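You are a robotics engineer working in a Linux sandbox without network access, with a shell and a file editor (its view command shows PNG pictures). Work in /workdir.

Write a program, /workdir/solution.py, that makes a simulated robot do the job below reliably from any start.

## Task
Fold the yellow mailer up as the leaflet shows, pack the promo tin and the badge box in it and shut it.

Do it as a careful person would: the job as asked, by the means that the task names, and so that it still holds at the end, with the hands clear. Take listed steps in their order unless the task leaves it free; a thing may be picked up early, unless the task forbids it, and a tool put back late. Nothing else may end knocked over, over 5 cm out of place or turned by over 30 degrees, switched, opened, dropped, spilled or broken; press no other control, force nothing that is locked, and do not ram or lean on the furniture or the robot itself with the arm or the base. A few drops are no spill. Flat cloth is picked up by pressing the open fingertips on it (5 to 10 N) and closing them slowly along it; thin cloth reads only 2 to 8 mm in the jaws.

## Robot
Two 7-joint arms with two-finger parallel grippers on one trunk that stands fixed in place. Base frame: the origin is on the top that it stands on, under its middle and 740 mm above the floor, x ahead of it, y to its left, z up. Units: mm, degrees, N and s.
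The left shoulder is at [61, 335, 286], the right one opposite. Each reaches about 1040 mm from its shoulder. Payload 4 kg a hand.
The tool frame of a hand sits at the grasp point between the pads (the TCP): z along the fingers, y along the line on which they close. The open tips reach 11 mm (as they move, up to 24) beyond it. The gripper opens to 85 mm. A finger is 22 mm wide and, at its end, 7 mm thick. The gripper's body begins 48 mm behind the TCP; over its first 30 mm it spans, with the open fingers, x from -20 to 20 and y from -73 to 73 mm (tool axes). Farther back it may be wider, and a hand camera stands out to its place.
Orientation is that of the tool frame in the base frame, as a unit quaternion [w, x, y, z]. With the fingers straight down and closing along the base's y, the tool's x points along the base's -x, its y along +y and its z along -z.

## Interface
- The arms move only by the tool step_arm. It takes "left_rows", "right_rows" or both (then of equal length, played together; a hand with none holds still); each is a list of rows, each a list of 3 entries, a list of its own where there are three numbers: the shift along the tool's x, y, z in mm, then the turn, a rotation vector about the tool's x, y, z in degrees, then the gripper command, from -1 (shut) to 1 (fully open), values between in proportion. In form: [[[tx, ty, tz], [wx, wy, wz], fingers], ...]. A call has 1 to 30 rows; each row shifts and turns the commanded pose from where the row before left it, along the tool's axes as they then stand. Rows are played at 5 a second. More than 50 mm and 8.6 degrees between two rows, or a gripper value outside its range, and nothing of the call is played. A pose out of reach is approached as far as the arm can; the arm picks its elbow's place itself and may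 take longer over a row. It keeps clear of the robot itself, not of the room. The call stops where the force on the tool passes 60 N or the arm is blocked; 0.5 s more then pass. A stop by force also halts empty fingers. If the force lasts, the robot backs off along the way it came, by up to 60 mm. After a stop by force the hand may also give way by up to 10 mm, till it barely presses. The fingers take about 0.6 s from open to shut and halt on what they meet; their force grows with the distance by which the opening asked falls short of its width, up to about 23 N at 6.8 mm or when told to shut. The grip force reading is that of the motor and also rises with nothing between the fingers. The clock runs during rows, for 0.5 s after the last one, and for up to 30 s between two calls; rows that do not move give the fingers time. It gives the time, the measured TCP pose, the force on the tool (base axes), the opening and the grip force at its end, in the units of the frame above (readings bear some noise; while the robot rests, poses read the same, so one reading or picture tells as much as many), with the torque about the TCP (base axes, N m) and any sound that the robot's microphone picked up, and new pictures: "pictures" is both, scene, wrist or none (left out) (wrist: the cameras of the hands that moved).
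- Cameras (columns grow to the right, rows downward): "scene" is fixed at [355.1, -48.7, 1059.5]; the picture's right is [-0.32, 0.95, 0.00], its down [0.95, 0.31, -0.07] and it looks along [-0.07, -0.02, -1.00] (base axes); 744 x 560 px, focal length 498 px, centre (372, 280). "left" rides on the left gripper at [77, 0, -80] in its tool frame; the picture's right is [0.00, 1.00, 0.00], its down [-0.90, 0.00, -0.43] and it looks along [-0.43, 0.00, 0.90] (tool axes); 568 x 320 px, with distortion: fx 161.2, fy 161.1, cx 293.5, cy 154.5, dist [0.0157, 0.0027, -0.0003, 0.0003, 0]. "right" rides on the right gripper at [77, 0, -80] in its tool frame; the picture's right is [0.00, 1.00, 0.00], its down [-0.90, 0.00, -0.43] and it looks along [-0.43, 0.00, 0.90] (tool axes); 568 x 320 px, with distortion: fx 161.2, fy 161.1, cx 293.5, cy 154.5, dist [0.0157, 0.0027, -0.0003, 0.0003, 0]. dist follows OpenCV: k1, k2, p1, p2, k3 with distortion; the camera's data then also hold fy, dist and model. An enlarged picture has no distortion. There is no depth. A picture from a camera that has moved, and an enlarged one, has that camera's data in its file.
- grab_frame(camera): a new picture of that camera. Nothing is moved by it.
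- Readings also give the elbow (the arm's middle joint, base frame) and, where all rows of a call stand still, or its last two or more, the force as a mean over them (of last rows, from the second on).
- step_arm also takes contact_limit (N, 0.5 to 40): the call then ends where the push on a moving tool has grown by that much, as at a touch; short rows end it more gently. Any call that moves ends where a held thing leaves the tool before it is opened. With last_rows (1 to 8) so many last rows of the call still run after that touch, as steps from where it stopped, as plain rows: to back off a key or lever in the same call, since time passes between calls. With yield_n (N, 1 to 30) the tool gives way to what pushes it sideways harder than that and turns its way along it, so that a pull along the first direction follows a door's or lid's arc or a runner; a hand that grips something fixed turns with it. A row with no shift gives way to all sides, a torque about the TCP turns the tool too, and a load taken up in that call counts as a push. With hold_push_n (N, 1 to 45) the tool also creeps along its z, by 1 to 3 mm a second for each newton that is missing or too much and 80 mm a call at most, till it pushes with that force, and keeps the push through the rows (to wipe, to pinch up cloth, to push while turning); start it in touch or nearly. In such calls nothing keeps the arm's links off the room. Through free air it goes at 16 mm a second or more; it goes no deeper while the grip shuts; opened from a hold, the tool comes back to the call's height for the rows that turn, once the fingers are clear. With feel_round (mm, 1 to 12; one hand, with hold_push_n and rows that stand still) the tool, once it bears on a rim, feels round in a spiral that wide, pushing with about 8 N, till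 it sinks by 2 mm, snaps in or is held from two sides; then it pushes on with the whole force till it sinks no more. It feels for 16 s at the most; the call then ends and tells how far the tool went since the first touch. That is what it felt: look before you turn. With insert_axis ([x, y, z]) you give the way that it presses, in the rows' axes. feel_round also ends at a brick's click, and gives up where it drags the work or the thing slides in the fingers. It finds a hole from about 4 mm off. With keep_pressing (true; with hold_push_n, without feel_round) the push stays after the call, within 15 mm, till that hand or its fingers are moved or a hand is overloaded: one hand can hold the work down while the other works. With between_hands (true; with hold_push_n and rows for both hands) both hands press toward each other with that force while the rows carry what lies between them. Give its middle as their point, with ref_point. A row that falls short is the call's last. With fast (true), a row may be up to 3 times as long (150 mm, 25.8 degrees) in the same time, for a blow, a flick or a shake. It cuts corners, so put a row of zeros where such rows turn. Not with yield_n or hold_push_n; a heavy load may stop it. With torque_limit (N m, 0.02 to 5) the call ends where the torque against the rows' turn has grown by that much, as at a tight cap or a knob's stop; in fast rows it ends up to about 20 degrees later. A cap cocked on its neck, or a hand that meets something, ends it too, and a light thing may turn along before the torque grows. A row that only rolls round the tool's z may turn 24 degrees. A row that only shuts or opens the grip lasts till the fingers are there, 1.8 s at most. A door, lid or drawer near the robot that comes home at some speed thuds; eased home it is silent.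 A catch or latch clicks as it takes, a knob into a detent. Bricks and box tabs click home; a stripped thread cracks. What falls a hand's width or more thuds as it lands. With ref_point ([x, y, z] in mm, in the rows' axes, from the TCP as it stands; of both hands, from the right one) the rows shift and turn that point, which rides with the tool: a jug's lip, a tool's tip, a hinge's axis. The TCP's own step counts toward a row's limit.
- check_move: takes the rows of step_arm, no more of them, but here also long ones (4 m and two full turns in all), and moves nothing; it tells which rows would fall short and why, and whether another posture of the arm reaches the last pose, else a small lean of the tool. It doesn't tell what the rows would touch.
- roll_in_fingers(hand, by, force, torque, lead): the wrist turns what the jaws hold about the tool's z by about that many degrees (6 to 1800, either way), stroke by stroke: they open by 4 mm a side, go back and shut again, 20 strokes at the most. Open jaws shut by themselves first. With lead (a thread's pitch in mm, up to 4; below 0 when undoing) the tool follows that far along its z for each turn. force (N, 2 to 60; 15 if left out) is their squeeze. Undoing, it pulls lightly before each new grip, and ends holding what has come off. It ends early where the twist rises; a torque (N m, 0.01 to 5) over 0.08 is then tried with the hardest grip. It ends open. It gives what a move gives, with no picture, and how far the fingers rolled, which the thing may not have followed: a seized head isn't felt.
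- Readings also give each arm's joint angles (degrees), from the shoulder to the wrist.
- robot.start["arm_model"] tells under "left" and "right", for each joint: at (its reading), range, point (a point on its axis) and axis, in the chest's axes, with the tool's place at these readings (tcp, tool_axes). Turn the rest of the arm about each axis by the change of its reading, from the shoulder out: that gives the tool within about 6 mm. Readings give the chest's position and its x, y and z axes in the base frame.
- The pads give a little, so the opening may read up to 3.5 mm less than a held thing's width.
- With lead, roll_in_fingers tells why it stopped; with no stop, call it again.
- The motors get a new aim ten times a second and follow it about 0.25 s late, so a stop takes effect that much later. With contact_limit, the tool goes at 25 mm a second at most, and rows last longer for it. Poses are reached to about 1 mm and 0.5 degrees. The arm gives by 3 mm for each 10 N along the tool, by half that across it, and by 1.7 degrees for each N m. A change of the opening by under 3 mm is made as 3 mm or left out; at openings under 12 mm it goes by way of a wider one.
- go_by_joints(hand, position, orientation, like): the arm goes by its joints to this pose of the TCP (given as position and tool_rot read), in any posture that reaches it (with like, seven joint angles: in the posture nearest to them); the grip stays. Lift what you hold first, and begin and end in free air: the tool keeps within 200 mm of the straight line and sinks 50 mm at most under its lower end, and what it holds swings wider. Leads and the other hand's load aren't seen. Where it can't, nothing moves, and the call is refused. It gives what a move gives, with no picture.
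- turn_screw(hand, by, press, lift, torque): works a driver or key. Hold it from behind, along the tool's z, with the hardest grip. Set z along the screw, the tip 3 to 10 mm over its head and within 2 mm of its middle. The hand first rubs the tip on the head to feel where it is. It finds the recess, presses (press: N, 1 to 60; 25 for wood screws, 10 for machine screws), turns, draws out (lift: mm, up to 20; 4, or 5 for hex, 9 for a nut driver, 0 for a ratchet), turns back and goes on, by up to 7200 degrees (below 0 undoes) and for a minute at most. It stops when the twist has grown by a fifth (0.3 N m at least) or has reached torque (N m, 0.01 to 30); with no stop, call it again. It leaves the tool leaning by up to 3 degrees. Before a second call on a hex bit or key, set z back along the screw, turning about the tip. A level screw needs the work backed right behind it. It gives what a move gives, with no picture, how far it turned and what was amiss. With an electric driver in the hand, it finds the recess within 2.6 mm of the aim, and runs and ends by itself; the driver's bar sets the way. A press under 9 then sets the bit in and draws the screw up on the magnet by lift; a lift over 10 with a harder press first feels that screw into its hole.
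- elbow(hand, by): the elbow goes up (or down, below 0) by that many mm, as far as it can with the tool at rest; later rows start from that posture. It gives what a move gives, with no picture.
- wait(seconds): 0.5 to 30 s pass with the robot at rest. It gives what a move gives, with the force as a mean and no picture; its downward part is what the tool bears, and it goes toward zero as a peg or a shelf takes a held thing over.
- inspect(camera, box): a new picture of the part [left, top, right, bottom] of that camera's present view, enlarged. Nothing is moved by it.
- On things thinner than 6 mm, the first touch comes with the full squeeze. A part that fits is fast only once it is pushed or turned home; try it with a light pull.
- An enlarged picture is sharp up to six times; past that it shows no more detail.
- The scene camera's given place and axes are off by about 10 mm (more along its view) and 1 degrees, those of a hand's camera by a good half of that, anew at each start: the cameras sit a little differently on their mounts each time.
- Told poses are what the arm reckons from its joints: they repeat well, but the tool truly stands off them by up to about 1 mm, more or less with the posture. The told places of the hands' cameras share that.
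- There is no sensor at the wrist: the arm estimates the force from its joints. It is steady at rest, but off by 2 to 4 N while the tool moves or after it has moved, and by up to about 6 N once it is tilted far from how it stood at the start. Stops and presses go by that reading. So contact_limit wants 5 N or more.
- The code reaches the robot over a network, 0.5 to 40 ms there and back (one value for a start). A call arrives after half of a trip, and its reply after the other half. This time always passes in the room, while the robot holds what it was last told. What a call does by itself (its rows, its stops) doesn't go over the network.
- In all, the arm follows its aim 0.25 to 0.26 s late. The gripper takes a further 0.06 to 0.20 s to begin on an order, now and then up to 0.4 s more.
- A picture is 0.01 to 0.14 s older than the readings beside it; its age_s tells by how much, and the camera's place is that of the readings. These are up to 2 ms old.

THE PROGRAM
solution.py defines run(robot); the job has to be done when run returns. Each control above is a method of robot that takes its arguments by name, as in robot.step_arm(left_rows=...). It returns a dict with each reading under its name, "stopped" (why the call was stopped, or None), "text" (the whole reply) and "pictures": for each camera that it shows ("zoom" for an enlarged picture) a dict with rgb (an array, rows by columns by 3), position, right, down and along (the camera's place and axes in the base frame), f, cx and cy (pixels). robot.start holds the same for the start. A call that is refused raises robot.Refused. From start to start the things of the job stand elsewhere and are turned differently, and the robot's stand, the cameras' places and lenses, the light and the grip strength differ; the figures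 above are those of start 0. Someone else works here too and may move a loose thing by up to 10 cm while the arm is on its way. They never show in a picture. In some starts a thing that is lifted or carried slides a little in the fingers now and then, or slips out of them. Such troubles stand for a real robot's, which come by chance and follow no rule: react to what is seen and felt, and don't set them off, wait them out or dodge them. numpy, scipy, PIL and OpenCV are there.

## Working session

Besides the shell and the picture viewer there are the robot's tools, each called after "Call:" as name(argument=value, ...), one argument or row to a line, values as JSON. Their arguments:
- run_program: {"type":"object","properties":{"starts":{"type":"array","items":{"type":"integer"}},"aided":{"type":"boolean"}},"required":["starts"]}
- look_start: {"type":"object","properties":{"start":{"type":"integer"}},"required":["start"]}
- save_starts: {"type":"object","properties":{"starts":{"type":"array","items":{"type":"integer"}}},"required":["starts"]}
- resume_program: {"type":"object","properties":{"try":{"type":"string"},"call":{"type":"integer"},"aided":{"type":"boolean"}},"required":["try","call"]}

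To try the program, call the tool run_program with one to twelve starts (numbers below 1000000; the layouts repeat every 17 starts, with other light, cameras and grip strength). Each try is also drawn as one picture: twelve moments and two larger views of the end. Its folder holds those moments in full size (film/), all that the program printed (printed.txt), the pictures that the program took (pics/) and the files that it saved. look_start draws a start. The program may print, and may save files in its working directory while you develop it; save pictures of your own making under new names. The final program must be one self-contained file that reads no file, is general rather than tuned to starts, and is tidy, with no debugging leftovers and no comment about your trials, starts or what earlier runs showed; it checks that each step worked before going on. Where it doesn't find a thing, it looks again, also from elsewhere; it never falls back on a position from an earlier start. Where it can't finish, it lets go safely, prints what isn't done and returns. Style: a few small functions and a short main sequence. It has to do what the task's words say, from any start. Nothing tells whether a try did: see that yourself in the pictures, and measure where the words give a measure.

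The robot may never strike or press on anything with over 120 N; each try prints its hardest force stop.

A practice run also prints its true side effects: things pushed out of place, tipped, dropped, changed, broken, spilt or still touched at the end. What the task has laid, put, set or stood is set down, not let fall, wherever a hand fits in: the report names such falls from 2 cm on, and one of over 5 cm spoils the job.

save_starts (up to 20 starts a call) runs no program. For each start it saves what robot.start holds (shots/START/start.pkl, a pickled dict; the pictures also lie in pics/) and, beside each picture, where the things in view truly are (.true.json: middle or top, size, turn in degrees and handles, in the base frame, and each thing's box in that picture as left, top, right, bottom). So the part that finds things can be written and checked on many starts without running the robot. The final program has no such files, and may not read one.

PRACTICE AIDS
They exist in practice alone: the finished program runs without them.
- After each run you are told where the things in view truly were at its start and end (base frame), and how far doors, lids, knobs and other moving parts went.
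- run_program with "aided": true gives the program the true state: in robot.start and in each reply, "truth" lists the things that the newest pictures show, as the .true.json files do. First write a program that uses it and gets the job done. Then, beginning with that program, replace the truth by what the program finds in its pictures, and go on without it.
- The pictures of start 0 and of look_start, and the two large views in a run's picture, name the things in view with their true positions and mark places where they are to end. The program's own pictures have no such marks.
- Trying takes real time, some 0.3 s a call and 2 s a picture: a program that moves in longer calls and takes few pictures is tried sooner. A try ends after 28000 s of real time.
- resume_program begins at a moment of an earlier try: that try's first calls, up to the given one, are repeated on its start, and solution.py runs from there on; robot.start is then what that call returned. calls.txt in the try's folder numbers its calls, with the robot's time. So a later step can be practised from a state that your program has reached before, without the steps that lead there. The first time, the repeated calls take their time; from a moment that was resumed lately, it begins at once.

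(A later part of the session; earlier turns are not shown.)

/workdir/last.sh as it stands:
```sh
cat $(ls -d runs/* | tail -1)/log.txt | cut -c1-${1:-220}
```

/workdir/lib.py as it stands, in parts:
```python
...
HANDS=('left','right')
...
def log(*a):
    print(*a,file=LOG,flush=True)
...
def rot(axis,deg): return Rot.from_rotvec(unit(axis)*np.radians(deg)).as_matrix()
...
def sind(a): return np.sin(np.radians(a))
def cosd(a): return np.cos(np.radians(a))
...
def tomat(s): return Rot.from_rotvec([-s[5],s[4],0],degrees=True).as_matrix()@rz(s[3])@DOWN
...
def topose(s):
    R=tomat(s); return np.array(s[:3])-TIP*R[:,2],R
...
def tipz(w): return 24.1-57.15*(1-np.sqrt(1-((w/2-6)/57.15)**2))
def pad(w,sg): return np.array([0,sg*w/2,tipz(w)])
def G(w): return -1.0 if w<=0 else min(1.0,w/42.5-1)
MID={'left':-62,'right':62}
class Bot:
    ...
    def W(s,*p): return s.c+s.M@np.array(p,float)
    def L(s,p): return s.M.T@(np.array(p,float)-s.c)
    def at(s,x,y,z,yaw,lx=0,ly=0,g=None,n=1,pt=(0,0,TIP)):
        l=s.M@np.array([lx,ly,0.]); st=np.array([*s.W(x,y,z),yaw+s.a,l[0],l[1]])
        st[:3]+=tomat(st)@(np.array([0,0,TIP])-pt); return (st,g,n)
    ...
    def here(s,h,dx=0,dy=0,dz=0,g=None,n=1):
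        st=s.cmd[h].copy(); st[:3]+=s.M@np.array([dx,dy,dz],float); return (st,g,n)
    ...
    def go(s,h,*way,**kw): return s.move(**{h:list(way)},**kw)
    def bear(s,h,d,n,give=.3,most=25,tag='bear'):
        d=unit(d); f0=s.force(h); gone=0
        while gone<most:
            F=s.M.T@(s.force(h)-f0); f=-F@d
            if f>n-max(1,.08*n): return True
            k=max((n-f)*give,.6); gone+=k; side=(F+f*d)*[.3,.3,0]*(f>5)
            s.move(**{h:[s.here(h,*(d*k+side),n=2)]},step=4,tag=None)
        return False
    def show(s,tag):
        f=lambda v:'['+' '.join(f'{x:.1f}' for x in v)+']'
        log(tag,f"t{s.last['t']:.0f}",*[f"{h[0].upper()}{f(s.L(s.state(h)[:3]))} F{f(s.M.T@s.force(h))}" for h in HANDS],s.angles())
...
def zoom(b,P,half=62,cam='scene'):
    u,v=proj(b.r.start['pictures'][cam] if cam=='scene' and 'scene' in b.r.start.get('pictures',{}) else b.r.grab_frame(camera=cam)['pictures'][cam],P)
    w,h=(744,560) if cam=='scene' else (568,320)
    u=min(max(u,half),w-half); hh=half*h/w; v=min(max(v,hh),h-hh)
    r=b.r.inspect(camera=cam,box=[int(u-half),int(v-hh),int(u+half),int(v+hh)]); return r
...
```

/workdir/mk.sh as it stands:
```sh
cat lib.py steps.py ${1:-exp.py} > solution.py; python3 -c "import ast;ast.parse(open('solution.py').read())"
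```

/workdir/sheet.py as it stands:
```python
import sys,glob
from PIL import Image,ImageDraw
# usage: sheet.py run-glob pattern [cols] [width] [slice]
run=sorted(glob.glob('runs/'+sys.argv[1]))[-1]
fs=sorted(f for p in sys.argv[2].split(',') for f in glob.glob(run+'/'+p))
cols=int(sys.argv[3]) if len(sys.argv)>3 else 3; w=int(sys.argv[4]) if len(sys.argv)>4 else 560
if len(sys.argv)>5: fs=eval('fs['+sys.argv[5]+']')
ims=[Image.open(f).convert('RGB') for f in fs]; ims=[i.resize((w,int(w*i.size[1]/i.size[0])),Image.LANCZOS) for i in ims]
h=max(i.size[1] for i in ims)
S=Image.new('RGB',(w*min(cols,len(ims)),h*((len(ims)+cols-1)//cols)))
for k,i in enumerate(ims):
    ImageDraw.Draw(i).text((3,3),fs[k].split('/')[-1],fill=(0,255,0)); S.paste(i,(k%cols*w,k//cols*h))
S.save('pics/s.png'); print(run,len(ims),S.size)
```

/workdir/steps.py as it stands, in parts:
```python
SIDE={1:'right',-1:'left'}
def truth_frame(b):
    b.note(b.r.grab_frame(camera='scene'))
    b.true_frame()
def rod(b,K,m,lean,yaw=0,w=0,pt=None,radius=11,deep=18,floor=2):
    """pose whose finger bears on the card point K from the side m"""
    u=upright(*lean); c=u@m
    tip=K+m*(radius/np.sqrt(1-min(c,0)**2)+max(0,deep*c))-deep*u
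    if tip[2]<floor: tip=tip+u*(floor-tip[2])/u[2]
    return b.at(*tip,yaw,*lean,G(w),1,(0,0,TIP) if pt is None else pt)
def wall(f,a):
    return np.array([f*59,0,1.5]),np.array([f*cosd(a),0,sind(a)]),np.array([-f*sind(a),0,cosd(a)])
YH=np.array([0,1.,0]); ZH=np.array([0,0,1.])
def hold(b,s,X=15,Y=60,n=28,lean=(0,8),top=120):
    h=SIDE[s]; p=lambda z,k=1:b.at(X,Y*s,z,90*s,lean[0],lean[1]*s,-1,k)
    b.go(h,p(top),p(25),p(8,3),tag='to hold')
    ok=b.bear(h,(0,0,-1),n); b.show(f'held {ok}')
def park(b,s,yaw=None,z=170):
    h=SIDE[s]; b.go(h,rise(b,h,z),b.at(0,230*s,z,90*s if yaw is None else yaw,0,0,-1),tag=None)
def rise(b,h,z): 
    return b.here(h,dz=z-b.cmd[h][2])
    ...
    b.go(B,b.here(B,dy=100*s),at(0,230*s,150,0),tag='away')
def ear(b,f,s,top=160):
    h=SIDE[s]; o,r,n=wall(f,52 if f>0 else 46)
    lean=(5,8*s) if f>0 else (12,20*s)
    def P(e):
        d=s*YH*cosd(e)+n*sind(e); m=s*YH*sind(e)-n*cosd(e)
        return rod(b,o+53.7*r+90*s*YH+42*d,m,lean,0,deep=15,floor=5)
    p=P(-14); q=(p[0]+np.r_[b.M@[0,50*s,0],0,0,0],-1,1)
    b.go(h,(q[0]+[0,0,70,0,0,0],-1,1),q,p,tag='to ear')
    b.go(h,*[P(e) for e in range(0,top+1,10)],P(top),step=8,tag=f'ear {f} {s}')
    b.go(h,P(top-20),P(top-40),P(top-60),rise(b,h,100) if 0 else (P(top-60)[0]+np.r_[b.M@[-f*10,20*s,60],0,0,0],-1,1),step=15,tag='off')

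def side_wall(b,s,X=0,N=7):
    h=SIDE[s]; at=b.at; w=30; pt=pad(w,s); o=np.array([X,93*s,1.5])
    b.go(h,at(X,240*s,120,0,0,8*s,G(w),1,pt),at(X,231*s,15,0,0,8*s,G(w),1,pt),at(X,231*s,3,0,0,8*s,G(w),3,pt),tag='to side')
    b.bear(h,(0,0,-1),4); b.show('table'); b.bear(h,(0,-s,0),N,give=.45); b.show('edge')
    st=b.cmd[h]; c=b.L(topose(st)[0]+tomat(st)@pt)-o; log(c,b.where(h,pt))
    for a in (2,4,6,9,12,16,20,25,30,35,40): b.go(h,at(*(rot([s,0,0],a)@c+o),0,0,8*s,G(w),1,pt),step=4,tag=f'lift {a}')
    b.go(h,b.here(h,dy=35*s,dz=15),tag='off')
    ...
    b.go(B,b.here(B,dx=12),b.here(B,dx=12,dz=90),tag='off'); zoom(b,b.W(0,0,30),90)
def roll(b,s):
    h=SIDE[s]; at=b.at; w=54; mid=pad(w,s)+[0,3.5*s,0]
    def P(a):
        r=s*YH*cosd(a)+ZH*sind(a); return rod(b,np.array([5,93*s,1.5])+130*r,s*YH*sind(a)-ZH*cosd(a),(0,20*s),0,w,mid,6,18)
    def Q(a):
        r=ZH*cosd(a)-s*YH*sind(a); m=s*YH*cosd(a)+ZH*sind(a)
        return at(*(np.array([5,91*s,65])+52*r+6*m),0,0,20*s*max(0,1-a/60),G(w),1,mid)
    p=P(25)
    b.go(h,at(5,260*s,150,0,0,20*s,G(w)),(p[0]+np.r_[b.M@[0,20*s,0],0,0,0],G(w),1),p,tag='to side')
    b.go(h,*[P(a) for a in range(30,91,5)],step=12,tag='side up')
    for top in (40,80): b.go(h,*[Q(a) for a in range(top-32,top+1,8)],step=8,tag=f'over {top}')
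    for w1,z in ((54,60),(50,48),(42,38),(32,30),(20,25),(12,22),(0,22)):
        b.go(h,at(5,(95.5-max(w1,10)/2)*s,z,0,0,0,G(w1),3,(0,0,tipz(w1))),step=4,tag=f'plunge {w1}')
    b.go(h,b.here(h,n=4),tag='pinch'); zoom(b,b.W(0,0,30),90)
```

```bash
cd /workdir; cat > exp.py <<'E'
def run(robot):
    b=Bot(robot); s=-1; f=-1; truth_frame(b); log(b.c,b.a)
    b.cmd['right'][2]-=8; 
    h=SIDE[s]; o,r,n=wall(f,46); lean=(12,20*s)
    def P(e):
        d=s*YH*cosd(e)+n*sind(e); m=s*YH*sind(e)-n*cosd(e)
        return rod(b,o+53.7*r+90*s*YH+42*d,m,lean,0,deep=15,floor=5)
    p=P(-14); q=(p[0]+np.r_[b.M@[0,50*s,0],0,0,0],-1,1)
    b.go(h,(q[0]+[0,0,70,0,0,0],-1,1),q,p,tag='to ear')
    for e in range(0,161,15):
        b.go(h,P(e),step=8,tag=f'ear {e}')
        if e in (30,75,105): zoom(b,b.W(-70,-90,30),50)
E
sh mk.sh
```

```text
(no output)
```

Call:
resume_program(
  try="022_start3",
  call=57,
  aided=true,
)

```text
start 3: the program ran to its end; ended at 163 s after 19 calls; force stops 0; side effects: mailer is still touched; mailer left back ear is still touched; picture: runs/023_start3/film.png
truly, at the start (base frame, mm): yellow mailer middle [228.0, -77.0, 2.0], turned 103.0 degrees; promo tin middle [152.0, 239.0, 10.0], turned -137.0 degrees; yellow mailer inside top [224.0, -78.0, 3.0], turned 103.0 degrees; badge box middle [205.0, -372.0, 10.0], turned -47.0 degrees; yellow mailer right front ear middle [288.0, 57.0, 2.0], turned to -0.0 degrees (shut 90.0, open 0.0); yellow mailer front wall middle [316.0, -56.0, 2.0], turned to 0.0 degrees (shut 90.0, open 0.0); yellow mailer left front ear middle [342.0, -169.0, 2.0], turned to -0.0 degrees (shut 90.0, open 0.0); yellow mailer right outer wall middle [199.0, 45.0, 2.0], turned to -0.0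 degrees (shut 90.0, open 0.0); yellow mailer right wall top middle [191.0, 79.0, 2.0], turned to 0.0 degrees (shut 90.0, open 0.0); yellow mailer right inner wall middle [183.0, 112.0, 2.0], turned to 0.0 degrees (shut 90.0, open 0.0); yellow mailer left inner wall middle [273.0, -266.0, 2.0], turned to 0.0 degrees (shut 90.0, open 0.0); yellow mailer left outer wall middle [257.0, -198.0, 2.0], turned to -0.0 degrees (shut 90.0, open 0.0); yellow mailer left wall top middle [265.0, -232.0, 2.0], turned to 0.0 degrees (shut 90.0, open 0.0); yellow mailer right back ear middle [114.0, 15.0, 2.0], turned to 0.0 degrees (shut 90.0, open 0.0); yellow mailer back wall middle [140.0, -98.0, 2.0], turned to -0.0 degrees (shut 90.0, open 0.0)
truly, at the end (base frame, mm): yellow mailer middle [324.0, -68.0, 2.0], turned -94.0 degrees; promo tin middle [152.0, 239.0, 10.0], turned -137.0 degrees; yellow mailer inside top [328.0, -68.0, 3.0], turned -94.0 degrees; yellow mailer left back ear middle [393.0, 3.0, 39.0], turned to 122.5 degrees (shut 90.0, open 0.0); yellow mailer right front ear middle [256.0, -159.0, 41.0], turned to 79.3 degrees (shut 90.0, open 0.0); yellow mailer right outer wall middle [316.0, -193.0, 2.0], turned to 0.5 degrees (shut 90.0, open 0.0); yellow mailer right back ear middle [380.0, -168.0, 41.0], turned to 75.4 degrees (shut 90.0, open 0.0); yellow mailer front wall middle [243.0, -63.0, 24.0], turned to 45.4 degrees (shut 90.0, open 0.0); yellow mailer left lid wing middle [474.0, 28.0, 88.0], turned to -1.4 degrees (shut 90.0, open 0.0); yellow mailer left outer wall middle [332.0, 57.0, 2.0], turned to 0.4 degrees (shut 90.0, open 0.0); yellow mailer back wall middle [405.0, -73.0, 24.0], turned to 46.0 degrees (shut 90.0, open 0.0); yellow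 mailer right wall top middle [314.0, -228.0, 2.0], turned to -0.0 degrees (shut 90.0, open 0.0); yellow mailer left wall top middle [334.0, 91.0, 2.0], turned to -0.0 degrees (shut 90.0, open 0.0); yellow mailer lid middle [467.0, -77.0, 88.0], turned to -0.1 degrees (shut 90.0, open 0.0); yellow mailer right inner wall middle [312.0, -262.0, 2.0], turned to -0.0 degrees (shut 90.0, open 0.0); yellow mailer left front ear middle [252.0, 53.0, 23.0], turned to -0.0 degrees (shut 90.0, open 0.0)
truly, parts that move: yellow mailer right front ear turns from 90 (shut) to 0 (open) degrees: -0 at the start, -0 to 154.8 on the way, 79.3 at the end; yellow mailer front wall turns from 90 (shut) to 0 (open) degrees: 0 at the start, 0 to 55 on the way, 45.4 at the end; yellow mailer left front ear turns from 90 (shut) to 0 (open) degrees: -0 at the start, -0 to -0 on the way, -0 at the end; yellow mailer right outer wall turns from 90 (shut) to 0 (open) degrees: -0 at the start, -0 to 0.6 on the way, 0.5 at the end; yellow mailer right wall top turns from 90 (shut) to 0 (open) degrees: 0 at the start, 0 to 0 on the way, -0 at the end; yellow mailer right inner wall turns from 90 (shut) to 0 (open) degrees: 0 at the start, 0 to 0 on the way, -0 at the end; yellow mailer left inner wall turns from 90 (shut) to 0 (open) degrees: 0 at the start, 0 to 0 on the way, -0 at the end; yellow mailer left outer wall turns from 90 (shut) to 0 (open) degrees: -0 at the start, -0 to 0.4 on the way, 0.4 at the end
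```

```bash
cd /workdir; sh last.sh; python3 sheet.py '*' 'pics/*zoom.png' 3 560
```

```text
[316. -63.   0.] -178.0
to ear t152 L[-120.8 -121.2 4.9] F[-0.8 -0.7 -1.1] ([2.4 1.9 26.8])   bw=38 fw=45 rbe=75 rfe=79 M[0,0,2|0|0]
ear 0 t153 L[-112.0 -127.3 13.9] F[-2.1 0.4 -0.4] ([2.2 2.1 27.0])   bw=44 fw=45 lbe=4 rbe=75 rfe=79 M[0,0,2|0|0]
ear 15 t154 L[-101.5 -130.0 23.4] F[-3.7 -1.4 -0.4] ([2.3 2.1 27.0])   bw=52 fw=45 lbe=9 rbe=75 rfe=79 M[0,0,2|0|0]
ear 30 t155 L[-92.0 -128.2 32.8] F[-1.4 -1.6 -1.5] ([2.3 2.2 27.0])   bw=60 fw=45 lbe=15 rbe=75 rfe=79 M[0,0,2|0|0]
ear 45 t156 L[-83.7 -123.6 41.3] F[-2.1 -2.2 -2.0] ([2.3 2.1 27.0])   bw=67 fw=45 lbe=21 rbe=75 rfe=79 M[0,0,2|0|0]
ear 60 t157 L[-77.2 -117.0 47.2] F[-2.6 -3.1 -0.7] ([2.3 2.1 27.0])   bw=72 fw=45 lbe=31 rbe=75 rfe=79 M[0,0,2|0|0]
ear 75 t158 L[-72.0 -111.1 51.5] F[-2.6 -5.7 -1.8] ([2.1 2.3 27.3])   bw=78 fw=45 lbe=37 llw=-1 rbe=75 rfe=79 row=1 M[0,0,2|0|0]
ear 90 t159 L[-68.6 -103.0 54.0] F[-2.4 -3.3 -2.7] ([1.8 2.6 27.2])   bw=78 fw=45 lbe=70 llw=-2 rbe=75 rfe=79 row=1 M[-1,0,2|0|0]
ear 105 t160 L[-67.1 -94.7 57.3] F[-2.2 -5.6 -1.8] ([1.7 2.7 27.0])   bw=75 fw=45 lbe=94 llw=-1 rbe=75 rfe=79 row=1 M[-1,0,2|0|0]
ear 120 t161 L[-66.5 -87.5 58.5] F[-4.5 -9.5 0.0] ([0.4 5.1 26.5])   bw=81 fw=45 lbe=103 llw=-1 rbe=75 rfe=79 row=1 M[-4,3,2|-3|0]
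ear 135 t162 L[-68.1 -72.1 60.7] F[-2.5 -4.0 4.1] ([-1.0 7.0 26.8])   bw=81 fw=45 lbe=129 llw=-1 rbe=75 rfe=79 M[-8,5,2|-6|0]
ear 150 t163 L[-69.1 -61.0 54.6] F[-0.8 -0.5 0.4] ([-1.0 7.0 26.6])   bw=46 fw=45 lbe=122 llw=-1 rbe=75 rfe=79 M[-8,5,2|-6|0]
runs/023_start3 3 (1680, 421)
```

View /workdir/pics/s.png

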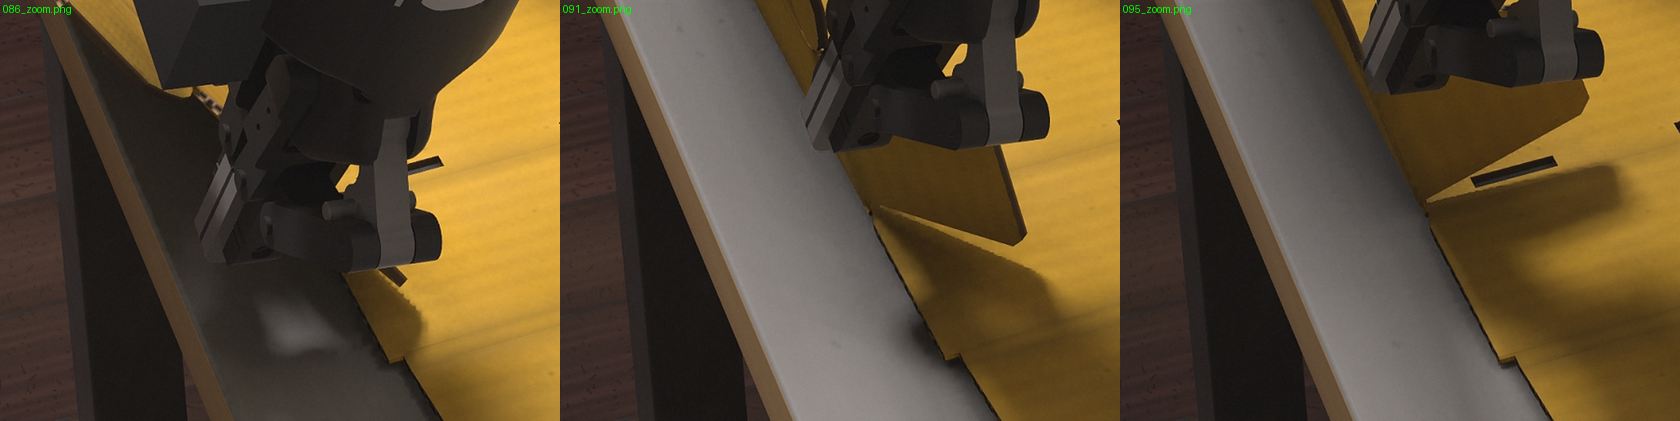

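```bash
cd /workdir
python3 - <<'E'
import re
s=open('steps.py').read()
a=s.index('def ear('); e=s.index('def side_wall')
s=s[:a]+'''EAR=((122,128,5,20),(100,128,14,20),(75,128,21,18),(55,122,26,14),(48,108,28,10),(45,90,33,8),(47,72,35,5),(53,57,31,5),(59,51,26,5))
def ear(b,f,s,each=False):
    h=SIDE[s]; P=lambda x,y,z,out:b.at(f*x,s*y,z,0,10 if f<0 else 0,s*out,-1)
    b.go(h,P(122,175,80,20),P(122,170,8,20),P(*EAR[0]),tag='to ear')
    if each:
        for p in EAR[1:]: b.go(h,P(*p),step=8,tag=f'ear {p}')
    else: b.go(h,*[P(*p) for p in EAR[1:]],step=8,tag=f'ear {f} {s}')
    b.go(h,P(*EAR[-3]),P(45,100,50,8),P(45,125,100,10),step=15,tag='off')

'''+s[e:]
s=s.replace("w=30; pt=pad(w,s); o=np.array([X,93*s,1.5])","w=30; pt=pad(w,-s); o=np.array([X,93*s,1.5])")
open('steps.py','w').write(s)
E
cat > exp.py <<'E'
def run(robot):
    b=Bot(robot); s=-1; truth_frame(b)
    b.cmd['right'][2]-=8
    ear(b,-1,s,True); ear(b,1,s,True); truth_frame(b); side_wall(b,s); zoom(b,b.W(0,0,30),130)
E
sh mk.sh
```

```text
(no output)
```

Call:
resume_program(
  try="022_start3",
  call=57,
  aided=true,
)

```text
start 3: the program ran to its end; ended at 198 s after 44 calls; force stops 0; side effects: mailer is still touched; picture: runs/024_start3/film.png
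truly, at the start (base frame, mm): yellow mailer middle [228.0, -77.0, 2.0], turned 103.0 degrees; promo tin middle [152.0, 239.0, 10.0], turned -137.0 degrees; yellow mailer inside top [224.0, -78.0, 3.0], turned 103.0 degrees; badge box middle [205.0, -372.0, 10.0], turned -47.0 degrees; yellow mailer right front ear middle [288.0, 57.0, 2.0], turned to -0.0 degrees (shut 90.0, open 0.0); yellow mailer front wall middle [316.0, -56.0, 2.0], turned to 0.0 degrees (shut 90.0, open 0.0); yellow mailer left front ear middle [342.0, -169.0, 2.0], turned to -0.0 degrees (shut 90.0, open 0.0); yellow mailer right outer wall middle [199.0, 45.0, 2.0], turned to -0.0 degrees (shut 90.0, open 0.0); yellow mailer right wall top middle [191.0, 79.0, 2.0], turned to 0.0 degrees (shut 90.0, open 0.0); yellow mailer right inner wall middle [183.0, 112.0, 2.0], turned to 0.0 degrees (shut 90.0, open 0.0); yellow mailer left inner wall middle [273.0, -266.0, 2.0], turned to 0.0 degrees (shut 90.0, open 0.0); yellow mailer left outer wall middle [257.0, -198.0, 2.0], turned to -0.0 degrees (shut 90.0, open 0.0); yellow mailer left wall top middle [265.0, -232.0, 2.0], turned to 0.0 degrees (shut 90.0, open 0.0); yellow mailer right back ear middle [114.0, 15.0, 2.0], turned to 0.0 degrees (shut 90.0, open 0.0); yellow mailer back wall middle [140.0, -98.0, 2.0], turned to -0.0 degrees (shut 90.0, open 0.0)
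truly, at the end (base frame, mm): yellow mailer middle [316.0, -63.0, 2.0], turned -88.0 degrees; promo tin middle [152.0, 239.0, 10.0], turned -137.0 degrees; yellow mailer inside top [320.0, -63.0, 3.0], turned -88.0 degrees; badge box middle [205.0, -372.0, 10.0], turned -47.0 degrees; yellow mailer right front ear middle [261.0, -160.0, 41.0], turned to 79.3 degrees (shut 90.0, open 0.0); yellow mailer right outer wall middle [321.0, -188.0, 2.0], turned to 0.1 degrees (shut 90.0, open 0.0); yellow mailer front wall middle [237.0, -66.0, 25.0], turned to 49.7 degrees (shut 90.0, open 0.0); yellow mailer right back ear middle [386.0, -157.0, 40.0], turned to 75.4 degrees (shut 90.0, open 0.0); yellow mailer right wall top middle [322.0, -223.0, 2.0], turned to -0.0 degrees (shut 90.0, open 0.0); yellow mailer back wall middle [400.0, -60.0, 21.0], turned to 38.7 degrees (shut 90.0, open 0.0); yellow mailer left inner wall middle [308.0, 131.0, 2.0], turned to -0.3 degrees (shut 90.0, open 0.0); yellow mailer left wall top middle [309.0, 97.0, 2.0], turned to -0.5 degrees (shut 90.0, open 0.0); yellow mailer right inner wall middle [324.0, -257.0, 2.0], turned to -0.0 degrees (shut 90.0, open 0.0); yellow mailer left outer wall middle [311.0, 62.0, 2.0], turned to 0.4 degrees (shut 90.0, open 0.0); yellow mailer left front ear middle [254.0, 26.0, 42.0], turned to 87.1 degrees (shut 90.0, open 0.0); yellow mailer left back ear middle [378.0, 33.0, 41.0], turned to 83.1 degrees (shut 90.0, open 0.0)
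truly, parts that move: yellow mailer right front ear turns from 90 (shut) to 0 (open) degrees: -0 at the start, -0 to 79.3 on the way, 79.3 at the end; yellow mailer front wall turns from 90 (shut) to 0 (open) degrees: 0 at the start, 0 to 76.2 on the way, 49.7 at the end; yellow mailer left front ear turns from 90 (shut) to 0 (open) degrees: -0 at the start, -0 to 171.6 on the way, 87.1 at the end; yellow mailer right outer wall turns from 90 (shut) to 0 (open) degrees: -0 at the start, -0 to 0.1 on the way, 0.1 at the end; yellow mailer right wall top turns from 90 (shut) to 0 (open) degrees: 0 at the start, 0 to 0 on the way, -0 at the end; yellow mailer right inner wall turns from 90 (shut) to 0 (open) degrees: 0 at the start, 0 to 0 on the way, -0 at the end; yellow mailer left inner wall turns from 90 (shut) to 0 (open) degrees: 0 at the start, -0.3 to 7.9 on the way, -0.3 at the end; yellow mailer left outer wall turns from 90 (shut) to 0 (open) degrees: -0 at the start, -0 to 10.9 on the way, 0.4 at the end
```

```bash
cd /workdir; sh last.sh
```

```text
to ear t152 L[-122.1 -128.4 4.0] F[-0.3 -0.6 -0.7] ([2.4 2.0 26.9])   bw=38 fw=45 rbe=75 rfe=79 M[0,0,2|0|0]
ear (100, 128, 14, 20) t154 L[-100.4 -128.7 13.9] F[-3.9 -1.4 0.7] ([2.4 2.1 26.9])   bw=53 fw=45 lbe=10 rbe=75 rfe=79 M[0,0,2|0|0]
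ear (75, 128, 21, 18) t155 L[-75.4 -129.3 20.5] F[-3.0 0.2 -0.8] ([2.3 2.1 26.9])   bw=72 fw=45 lbe=22 rbe=75 rfe=79 M[0,0,2|0|0]
ear (55, 122, 26, 14) t156 L[-54.7 -122.8 25.6] F[-2.8 -0.9 -0.7] ([2.3 2.2 27.1])   bw=74 fw=45 lbe=51 rbe=75 rfe=79 M[0,0,2|0|0]
ear (48, 108, 28, 10) t157 L[-48.7 -108.8 27.4] F[-1.7 -2.7 0.4] ([2.3 2.1 27.0])   bw=66 fw=45 lbe=78 rbe=75 rfe=79 M[0,0,2|0|0]
ear (45, 90, 33, 8) t158 L[-45.7 -90.6 32.4] F[-1.1 -1.9 -0.3] ([2.2 2.0 27.0])   bw=53 fw=45 lbe=109 rbe=75 rfe=79 M[0,0,2|0|0]
ear (47, 72, 35, 5) t159 L[-46.6 -72.4 34.5] F[-1.7 -1.2 0.7] ([2.3 2.1 26.9])   bw=44 fw=45 lbe=133 rbe=75 rfe=79 M[0,0,2|0|0]
ear (53, 57, 31, 5) t160 L[-53.1 -57.4 30.2] F[0.3 -1.6 0.3] ([2.3 2.1 27.4])   bw=40 fw=45 lbe=153 rbe=75 rfe=79 M[0,0,2|0|0]
ear (59, 51, 26, 5) t161 L[-59.4 -51.4 25.6] F[1.2 -1.4 0.3] ([2.3 2.1 26.9])   bw=39 fw=45 lbe=164 rbe=75 rfe=79 M[0,0,2|0|0]
off t163 L[-44.3 -125.7 100.1] F[-1.1 -0.2 -0.5] ([2.2 2.2 27.2])   bw=39 fw=45 lbe=83 rbe=75 rfe=79 M[0,0,2|0|0]
to ear t166 L[122.2 -128.2 4.1] F[-0.8 -0.1 1.1] ([2.2 2.0 26.9])   bw=39 fw=45 lbe=83 rbe=75 rfe=79 M[0,0,2|0|0]
ear (100, 128, 14, 20) t167 L[99.6 -128.8 13.2] F[1.1 -0.6 0.7] ([2.1 2.0 26.9])   bw=39 fw=56 lbe=83 lfe=5 rbe=75 rfe=79 M[0,0,2|0|0]
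ear (75, 128, 21, 18) t168 L[74.9 -128.1 20.0] F[0.8 -0.5 0.4] ([2.2 2.1 27.0])   bw=39 fw=73 lbe=83 lfe=17 rbe=75 rfe=79 M[0,0,2|0|0]
ear (55, 122, 26, 14) t170 L[55.1 -122.1 25.4] F[0.9 -0.5 -1.2] ([2.2 2.1 27.4])   bw=39 fw=76 lbe=83 lfe=45 rbe=75 rfe=79 M[0,0,2|0|0]
ear (48, 108, 28, 10) t170 L[48.1 -108.4 27.3] F[-0.4 -2.0 0.5] ([2.2 2.1 26.9])   bw=39 fw=73 lbe=83 lfe=78 rbe=75 rfe=79 M[0,0,2|0|0]
ear (45, 90, 33, 8) t172 L[45.2 -90.7 32.4] F[-0.9 -2.2 0.4] ([2.1 2.2 27.0])   bw=39 fw=64 lbe=83 lfe=114 rbe=75 rfe=79 M[0,0,2|0|0]
ear (47, 72, 35, 5) t173 L[47.6 -72.5 34.6] F[-0.2 -0.3 1.1] ([2.0 2.1 26.9])   bw=39 fw=52 lbe=83 lfe=138 rbe=75 rfe=79 M[0,0,2|0|0]
ear (53, 57, 31, 5) t174 L[53.0 -57.4 30.3] F[-2.1 -0.5 1.1] ([2.0 2.0 26.8])   bw=39 fw=50 lbe=83 lfe=160 rbe=75 rfe=79 M[0,0,2|0|0]
ear (59, 51, 26, 5) t175 L[58.9 -50.9 25.3] F[-1.0 -0.6 0.7] ([2.0 2.0 26.9])   bw=39 fw=50 lbe=83 lfe=172 rbe=75 rfe=79 M[0,0,2|0|0]
off t177 L[45.3 -124.9 99.3] F[-1.2 0.7 -1.1] ([2.0 2.1 27.1])   bw=39 fw=50 lbe=83 lfe=87 rbe=75 rfe=79 M[0,0,2|0|0]
to side t180 L[0.5 -216.4 3.1] F[-1.5 0.5 -0.9] w30.0 ([2.1 0.6 26.9])   bw=39 fw=50 lbe=83 lfe=87 rbe=75 rfe=79 M[0,0,2|0|0]
table t182 L[0.5 -216.6 2.3] F[-0.5 -0.5 5.2] R[16.0 60.5 3.7] F[2.0 0.6 26.9] bw=39 fw=50 lbe=83 lfe=87 rbe=75 rfe=79 M[0,0,2|0|0]
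edge t186 L[-0.2 -207.7 2.0] F[-1.5 -6.7 3.9] R[16.0 60.5 3.7] F[2.0 0.6 26.7] bw=39 fw=50 lbe=83 lfe=87 rbe=75 rfe=79 M[0,0,2|0|0]
[-6.11617740e-15 -1.27320258e+02 -1.38000000e+00] [-1.60030900e-01 -2.22660129e+02  6.65660680e-01]
lift 2 t187 L[0.1 -208.0 4.8] F[-2.0 -5.4 -0.2] w31.2 ([2.0 0.7 26.8])   bw=39 fw=50 lbe=83 lfe=87 low=1 rbe=75 rfe=79 M[0,0,2|0|0]
lift 4 t188 L[0.3 -207.4 9.4] F[-0.1 -5.5 -0.4] w31.2 ([2.0 0.8 26.9])   bw=39 fw=50 lbe=83 lfe=87 liw=2 low=2 lwt=2 rbe=75 rfe=79 M[0,0,2|0|0]
lift 6 t189 L[0.6 -207.4 13.7] F[-2.4 -5.7 -0.6] w31.2 ([1.9 0.8 26.9])   bw=39 fw=50 lbe=83 lfe=87 liw=3 low=2 lwt=3 rbe=75 rfe=79 M[0,0,2|0|0]
lift 9 t190 L[0.4 -206.2 20.4] F[-0.3 -6.0 -0.6] w30.8 ([2.0 0.8 26.8])   bw=39 fw=50 lbe=83 lfe=87 liw=5 low=3 lwt=5 rbe=75 rfe=79 M[0,0,2|0|0]
lift 12 t191 L[0.6 -204.7 26.9] F[-1.2 -3.8 -0.2] w30.8 ([1.9 0.9 26.8])   bw=39 fw=50 lbe=83 lfe=87 liw=6 low=6 lwt=6 rbe=75 rfe=79 M[0,0,2|0|0]
lift 16 t192 L[0.6 -202.4 35.4] F[-1.6 -4.4 -0.4] w30.8 ([1.8 0.9 26.6])   bw=39 fw=50 lbe=83 lfe=87 liw=7 low=8 lwt=8 rbe=75 rfe=79 M[0,0,2|0|0]
lift 20 t193 L[0.7 -199.6 44.2] F[-0.2 -3.0 -0.2] w30.8 ([1.8 1.0 26.8])   bw=39 fw=50 lbe=83 lfe=87 liw=8 low=11 lwt=8 rbe=75 rfe=79 M[0,0,2|0|0]
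lift 25 t194 L[0.2 -193.7 55.3] F[-0.7 -0.8 -0.3] w30.0 ([1.8 1.0 26.9])   bw=39 fw=50 lbe=83 lfe=87 rbe=75 rfe=79 M[0,0,2|0|0]
lift 30 t195 L[0.1 -189.1 65.2] F[-0.5 -0.4 -0.3] w30.0 ([1.8 0.9 26.7])   bw=39 fw=50 lbe=83 lfe=87 rbe=75 rfe=79 M[0,0,2|0|0]
lift 35 t196 L[0.3 -183.2 74.4] F[-0.7 -1.3 0.4] w30.0 ([1.8 1.0 26.8])   bw=39 fw=50 lbe=83 lfe=87 rbe=75 rfe=79 M[0,0,2|0|0]
lift 40 t197 L[0.1 -176.1 83.0] F[-0.3 -0.2 -1.1] w30.0 ([1.8 1.0 26.7])   bw=39 fw=50 lbe=83 lfe=87 rbe=75 rfe=79 M[0,0,2|0|0]
off t198 L[0.5 -211.1 98.0] F[0.1 -0.4 1.0] w30.0 ([1.8 1.2 26.7])   bw=39 fw=50 lbe=83 lfe=87 rbe=75 rfe=79 M[0,0,2|0|0]
```

```bash
cd /workdir
python3 - <<'E'
s=open('steps.py').read()
a=s.index('def side_wall'); e=s.index('def roll')
s=s[:a]+'''def side_wall(b,s,N=7,each=False):
    h=SIDE[s]; at=b.at; w=36; pt=pad(w,-s); o=np.array([0,93*s,1.5])
    b.go(h,at(0,240*s,120,0,0,8*s,G(w),1,pt),at(0,231*s,15,0,0,8*s,G(w),1,pt),at(0,231*s,3,0,0,8*s,G(w),3,pt),tag='to side')
    b.bear(h,(0,0,-1),4); b.bear(h,(0,-s,0),N,give=.45); b.show('edge')
    st=b.cmd[h]; r0=abs((b.L(topose(st)[0]+tomat(st)@pt)-o)[1])
    P=lambda a,r,lean:at(*(o+r*(s*YH*cosd(a)+ZH*sind(a))),0,0,lean*s,G(w),1,pt)
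    A=[0,8,12,16,20,26,35,60,90,122]; R=[r0,r0,r0-1,r0-4,r0-9,112,108,104,102,100]; Ln=[8,8,14,20,25,28,28,20,5,0]
    Q=lambda a:P(a,np.interp(a,A,R),np.interp(a,A,Ln))
    b.go(h,*[Q(a) for a in range(2,27,2)],step=5,tag='lift')
    b.go(h,*[Q(a) for a in range(32,123,6)],step=12,tag='side up')
    b.go(h,*[Q(a) for a in range(110,64,-9)],P(62,160,20),step=20,tag='back')
def grip_front(b,s):
    h=SIDE[s]; P=lambda x,z,w,n=1:b.at(x,50*s,z,90*s,0,12*s,G(w),n,(0,0,tipz(w)))
    b.go(h,rise(b,h,170),P(80,170,64),P(80,60,64),P(80,33,64),tag='over front')
    b.go(h,*[P(59+21*k,33,64*k+8*(1-k)) for k in np.linspace(1,0,9)],P(59,31,0,4),step=6,tag='grip front')
def brace(b,s,a0=39):
    h=SIDE[-s]; w=18; pt=pad(w,s); lean=5
    def P(a,press=0,y=93):
        o,r,n=wall(-1,a); return b.at(*(o+52.6*r+44*n-s*y*YH-press*ZH),-90*s,lean,-10*s,G(w),1,pt)
    b.go(h,rise(b,h,130),P(a0,-55),P(a0,-20),P(a0,-6),tag='over ear')
    z=b.cmd[h][2]; b.bear(h,(0,0,-1),12); d=z-b.cmd[h][2]-6; b.show(f'on ear {d:.1f}')
    for A in (range(42,70,3),range(70,89,3)): b.go(h,*[P(a,np.interp(a,[a0,60,90],[d,4,1.5]),93-3*(a-a0)/50) for a in A],step=4,tag='erect')
    b.go(h,b.at(-2.5,-90*s,48,-90*s,lean,-10*s,G(w),4,(0,0,tipz(w))),step=3,tag='seat')
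    b.bear(h,(0,0,-1),12); b.show('braced')
    B=SIDE[s]; b.go(B,b.here(B,g=G(24),n=4),rise(b,B,170),tag='let go')
'''+s[e:]
open('steps.py','w').write(s)
E
cat > exp.py <<'E'
def run(robot):
    b=Bot(robot); s=1; truth_frame(b)
    b.cmd['right'][2]-=8
    side_wall(b,-s); hold(b,-s); park(b,s,0); side_wall(b,s); zoom(b,b.W(0,0,30),130); grip_front(b,s); brace(b,s); zoom(b,b.W(0,0,30),100)
E
sh mk.sh; grep -n grab_frame runs/024_start3/calls.txt
```

```text
33:33 67.7 s grab_frame
44:44 103.4 s grab_frame
58:58 149.6 s grab_frame
79:79 177.0 s grab_frame
100:100 198.3 s grab_frame
```

Call:
resume_program(
  try="024_start3",
  call=78,
  aided=true,
)

```text
start 3: the program crashed; ended at 218 s after 19 calls; force stops 0; side effects: mailer is still touched; picture: runs/025_start3/film.png
truly, at the start (base frame, mm): yellow mailer middle [228.0, -77.0, 2.0], turned 103.0 degrees; promo tin middle [152.0, 239.0, 10.0], turned -137.0 degrees; yellow mailer inside top [224.0, -78.0, 3.0], turned 103.0 degrees; badge box middle [205.0, -372.0, 10.0], turned -47.0 degrees; yellow mailer right front ear middle [288.0, 57.0, 2.0], turned to -0.0 degrees (shut 90.0, open 0.0); yellow mailer front wall middle [316.0, -56.0, 2.0], turned to 0.0 degrees (shut 90.0, open 0.0); yellow mailer left front ear middle [342.0, -169.0, 2.0], turned to -0.0 degrees (shut 90.0, open 0.0); yellow mailer right outer wall middle [199.0, 45.0, 2.0], turned to -0.0 degrees (shut 90.0, open 0.0); yellow mailer right wall top middle [191.0, 79.0, 2.0], turned to 0.0 degrees (shut 90.0, open 0.0); yellow mailer right inner wall middle [183.0, 112.0, 2.0], turned to 0.0 degrees (shut 90.0, open 0.0); yellow mailer left inner wall middle [273.0, -266.0, 2.0], turned to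 0.0 degrees (shut 90.0, open 0.0); yellow mailer left outer wall middle [257.0, -198.0, 2.0], turned to -0.0 degrees (shut 90.0, open 0.0); yellow mailer left wall top middle [265.0, -232.0, 2.0], turned to 0.0 degrees (shut 90.0, open 0.0); yellow mailer right back ear middle [114.0, 15.0, 2.0], turned to 0.0 degrees (shut 90.0, open 0.0); yellow mailer back wall middle [140.0, -98.0, 2.0], turned to -0.0 degrees (shut 90.0, open 0.0)
truly, at the end (base frame, mm): yellow mailer middle [316.0, -63.0, 2.0], turned -88.0 degrees; promo tin middle [152.0, 239.0, 10.0], turned -137.0 degrees; yellow mailer inside top [320.0, -63.0, 3.0], turned -88.0 degrees; badge box middle [205.0, -372.0, 10.0], turned -47.0 degrees; yellow mailer left front ear middle [254.0, 26.0, 42.0], turned to 87.1 degrees (shut 90.0, open 0.0); yellow mailer left outer wall middle [311.0, 62.0, 2.0], turned to 0.0 degrees (shut 90.0, open 0.0); yellow mailer right front ear middle [261.0, -160.0, 41.0], turned to 79.3 degrees (shut 90.0, open 0.0); yellow mailer left back ear middle [379.0, 32.0, 41.0], turned to 83.1 degrees (shut 90.0, open 0.0); yellow mailer front wall middle [237.0, -66.0, 25.0], turned to 49.7 degrees (shut 90.0, open 0.0); yellow mailer left wall top middle [310.0, 97.0, 2.0], turned to 3.2 degrees (shut 90.0, open 0.0); yellow mailer right back ear middle [387.0, -157.0, 40.0], turned to 75.4 degrees (shut 90.0, open 0.0); yellow mailer right outer wall middle [321.0, -188.0, 2.0], turned to 0.1 degrees (shut 90.0, open 0.0); yellow mailer back wall middle [400.0, -60.0, 21.0], turned to 38.7 degrees (shut 90.0, open 0.0); yellow mailer right wall top middle [322.0, -223.0, 2.0], turned to -0.0 degrees (shut 90.0, open 0.0); yellow mailer left inner wall middle [309.0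, 129.0, 13.0], turned to 17.0 degrees (shut 90.0, open 0.0); yellow mailer right inner wall middle [324.0, -257.0, 2.0], turned to -0.0 degrees (shut 90.0, open 0.0)
truly, parts that move: yellow mailer right front ear turns from 90 (shut) to 0 (open) degrees: -0 at the start, -0 to 79.3 on the way, 79.3 at the end; yellow mailer front wall turns from 90 (shut) to 0 (open) degrees: 0 at the start, 0 to 76.2 on the way, 49.7 at the end; yellow mailer left front ear turns from 90 (shut) to 0 (open) degrees: -0 at the start, -0 to 171.6 on the way, 87.1 at the end; yellow mailer right outer wall turns from 90 (shut) to 0 (open) degrees: -0 at the start, -0 to 0.1 on the way, 0.1 at the end; yellow mailer right wall top turns from 90 (shut) to 0 (open) degrees: 0 at the start, 0 to 0 on the way, -0 at the end; yellow mailer right inner wall turns from 90 (shut) to 0 (open) degrees: 0 at the start, 0 to 0 on the way, -0 at the end; yellow mailer left inner wall turns from 90 (shut) to 0 (open) degrees: 0 at the start, 0 to 38.3 on the way, 17 at the end; yellow mailer left outer wall turns from 90 (shut) to 0 (open) degrees: -0 at the start, -0.1 to 0.2 on the way, 0 at the end
Traceback (most recent call last):
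  File "solution.py", line 255, in run
    side_wall(b,-s); hold(b,-s); park(b,s,0); side_wall(b,s); zoom(b,b.W(0,0,30),130); grip_front(b,s); brace(b,s); zoom(b,b.W(0,0,30),100)
                                 ~~~~^^^^^^^
  File "solution.py", line 158, in park
    h=SIDE[s]; b.go(h,rise(b,h,z),b.at(0,230*s,z,90*s if yaw is None else yaw,0,0,-1),tag=None)
               ~~~~^^^^^^^^^^^^^^^^^^^^^^^^^^^^^^^^^^^^^^^^^^^^^^^^^^^^^^^^^^^^^^^^^^^^^^^^^^^^
  File "solution.py", line 115, in go
    def go(s,h,*way,**kw): return s.move(**{h:list(way)},**kw)
                                  ~~~~~~^^^^^^^^^^^^^^^^^^^^^^
  File "solution.py", line 109, in move
    if short: raise Short(tag)
              ^^^^^^^^^^^^^^^^
<run_path>.Short: None
```

```bash
cd /workdir; sh last.sh; python3 sheet.py '*' 'pics/*zoom.png' 2 744
```

```text
to side t180 L[-0.3 -212.8 3.4] F[-1.6 -0.1 -0.3] w35.9 ([2.1 0.6 27.0])   bw=39 fw=50 lbe=83 lfe=87 rbe=75 rfe=79 M[0,0,2|0|0]
edge t187 L[0.4 -204.8 1.9] F[-2.1 -7.4 3.8] R[16.0 60.5 3.7] F[2.0 0.6 26.8] bw=39 fw=50 lbe=83 lfe=87 rbe=75 rfe=79 M[0,0,2|0|0]
lift t192 L[0.2 -180.9 59.5] F[-0.3 -9.3 6.7] w37.4 ([1.8 1.0 26.7])   bw=39 fw=50 lbe=83 lfe=87 liw=38 lwt=15 rbe=75 rfe=79 M[0,0,2|0|0]
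side up t195 L[-1.2 -23.1 87.3] F[-0.6 -6.7 7.1] w35.5 ([0.8 2.2 27.5])   bw=39 fw=50 lbe=83 lfe=87 lwt=3 rbe=75 rfe=79 M[0,0,2|0|0]
back t198 L[-1.0 -150.4 147.4] F[-0.4 -0.7 -1.3] w35.9 ([1.0 -0.2 26.9])   bw=39 fw=50 lbe=83 lfe=87 liw=17 lwt=3 rbe=75 rfe=79 M[0,0,2|0|0]
to hold t209 L[14.5 -59.4 7.3] F[-0.8 0.3 0.9] ([1.1 -0.0 26.8])   bw=39 fw=50 lbe=83 lfe=87 liw=17 lwt=3 rbe=75 rfe=79 M[0,0,2|0|0]
held True t212 L[14.9 -59.3 4.0] F[2.3 -1.4 27.4] R[15.9 60.6 3.7] F[1.1 -0.1 26.6] bw=39 fw=50 lbe=83 lfe=87 liw=17 lwt=3 rbe=75 rfe=79 M[0,0,2|0|0]
None t218 ([2.2 -1.5 27.4]) R[17.2 61.7 64.5] F[0.6 -1.7 -0.9]  right hand out of reach, approached as far as the arm can: row 25 (row 25: joint 6, 7 at its end (1 is at the shoulder); short by 3.0 mm and 5.0 degrees) bw
Traceback (most recent call last):
  File "/workdir/sheet.py", line 9, in <module>
    h=max(i.size[1] for i in ims)
ValueError: max() iterable argument is empty
```

View /workdir/pics/s.png

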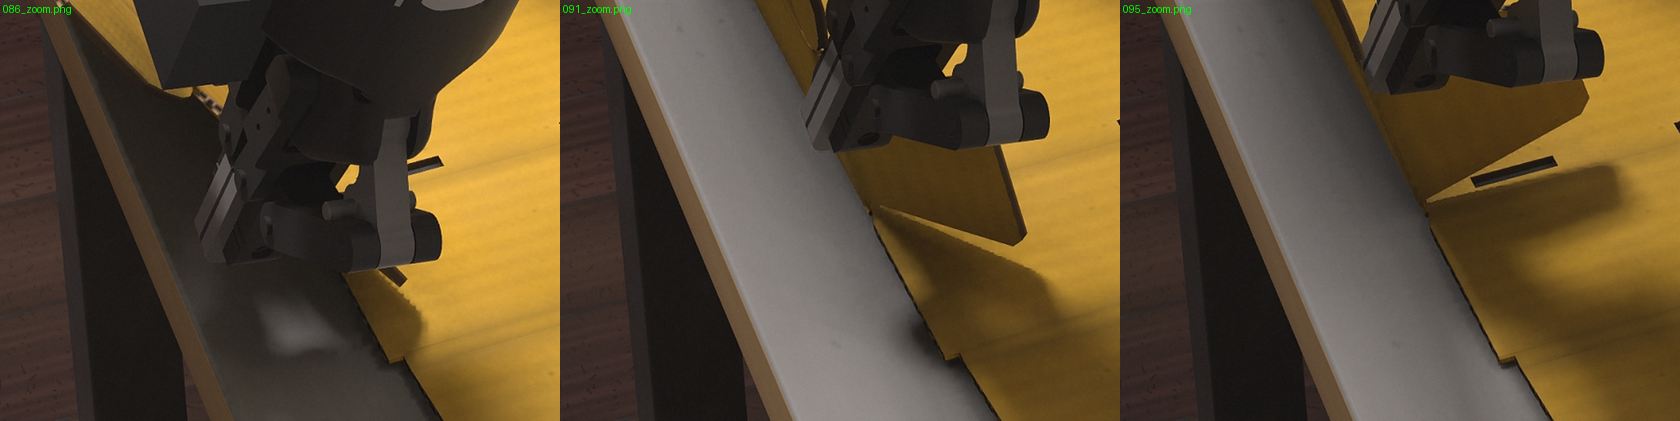

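```bash
cd /workdir
python3 - <<'E'
s=open('steps.py').read()
a=s.index('def side_wall'); e=s.index('def grip_front')
s=s[:a]+'''def side_wall(b,s,N=8):
    h=SIDE[s]; at=b.at; w=30; pt=pad(w,-s); o=np.array([0,160*s,1.5])
    b.go(h,at(0,240*s,120,0,0,8*s,G(w),1,pt),at(0,231*s,15,0,0,8*s,G(w),1,pt),at(0,231*s,3,0,0,8*s,G(w),3,pt),tag='to side')
    b.bear(h,(0,0,-1),4); b.bear(h,(0,-s,0),N,give=.45); b.show('edge')
    st=b.cmd[h]; c=b.L(topose(st)[0]+tomat(st)@pt)-o
    b.go(h,*[at(*(rot([s,0,0],a)@c+o),0,0,(8+max(0,a-30)*.5)*s,G(w),1,pt) for a in range(4,61,4)],step=5,tag='curl')
    b.go(h,b.here(h,dy=25*s,dz=15),at(0,255*s,50,0,0,30*s,-1),at(0,250*s,9,0,0,40*s),tag='under')
    o=np.array([0,93*s,1.5])
    def P(a): return at(*(o+np.interp(a,[3,30,118],[117,108,100])*(s*YH*cosd(a)+ZH*sind(a))),0,0,s*np.interp(a,[15,118],[40,10]))
    b.go(h,P(3),*[P(a) for a in range(6,31,4)],step=8,tag='raise')
    b.go(h,*[P(a) for a in range(34,119,6)],step=12,tag='side up')
    b.go(h,*[P(a) for a in range(106,45,-10)],step=20,tag='back')
    b.go(h,b.here(h,dy=45*s,dz=10),at(0,230*s,180,0),tag='off')
'''+s[e:]
open('steps.py','w').write(s)
E
cat > exp.py <<'E'
def run(robot):
    b=Bot(robot); s=1; truth_frame(b); log(b.cmd,b.last['right_joint angles'],b.last['left_joint angles'])
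    b.cmd['right'][2]-=8
    for h in HANDS: b.cmd[h][3]+=360*np.round((MID[h]-b.cmd[h][3])/360)
    side_wall(b,-s); hold(b,-s); park(b,s,0); side_wall(b,s); zoom(b,b.W(0,0,30),130); grip_front(b,s); brace(b,s); zoom(b,b.W(0,0,30),100)
E
sh mk.sh; rm pics/s.png
```

```text
(no output)
```

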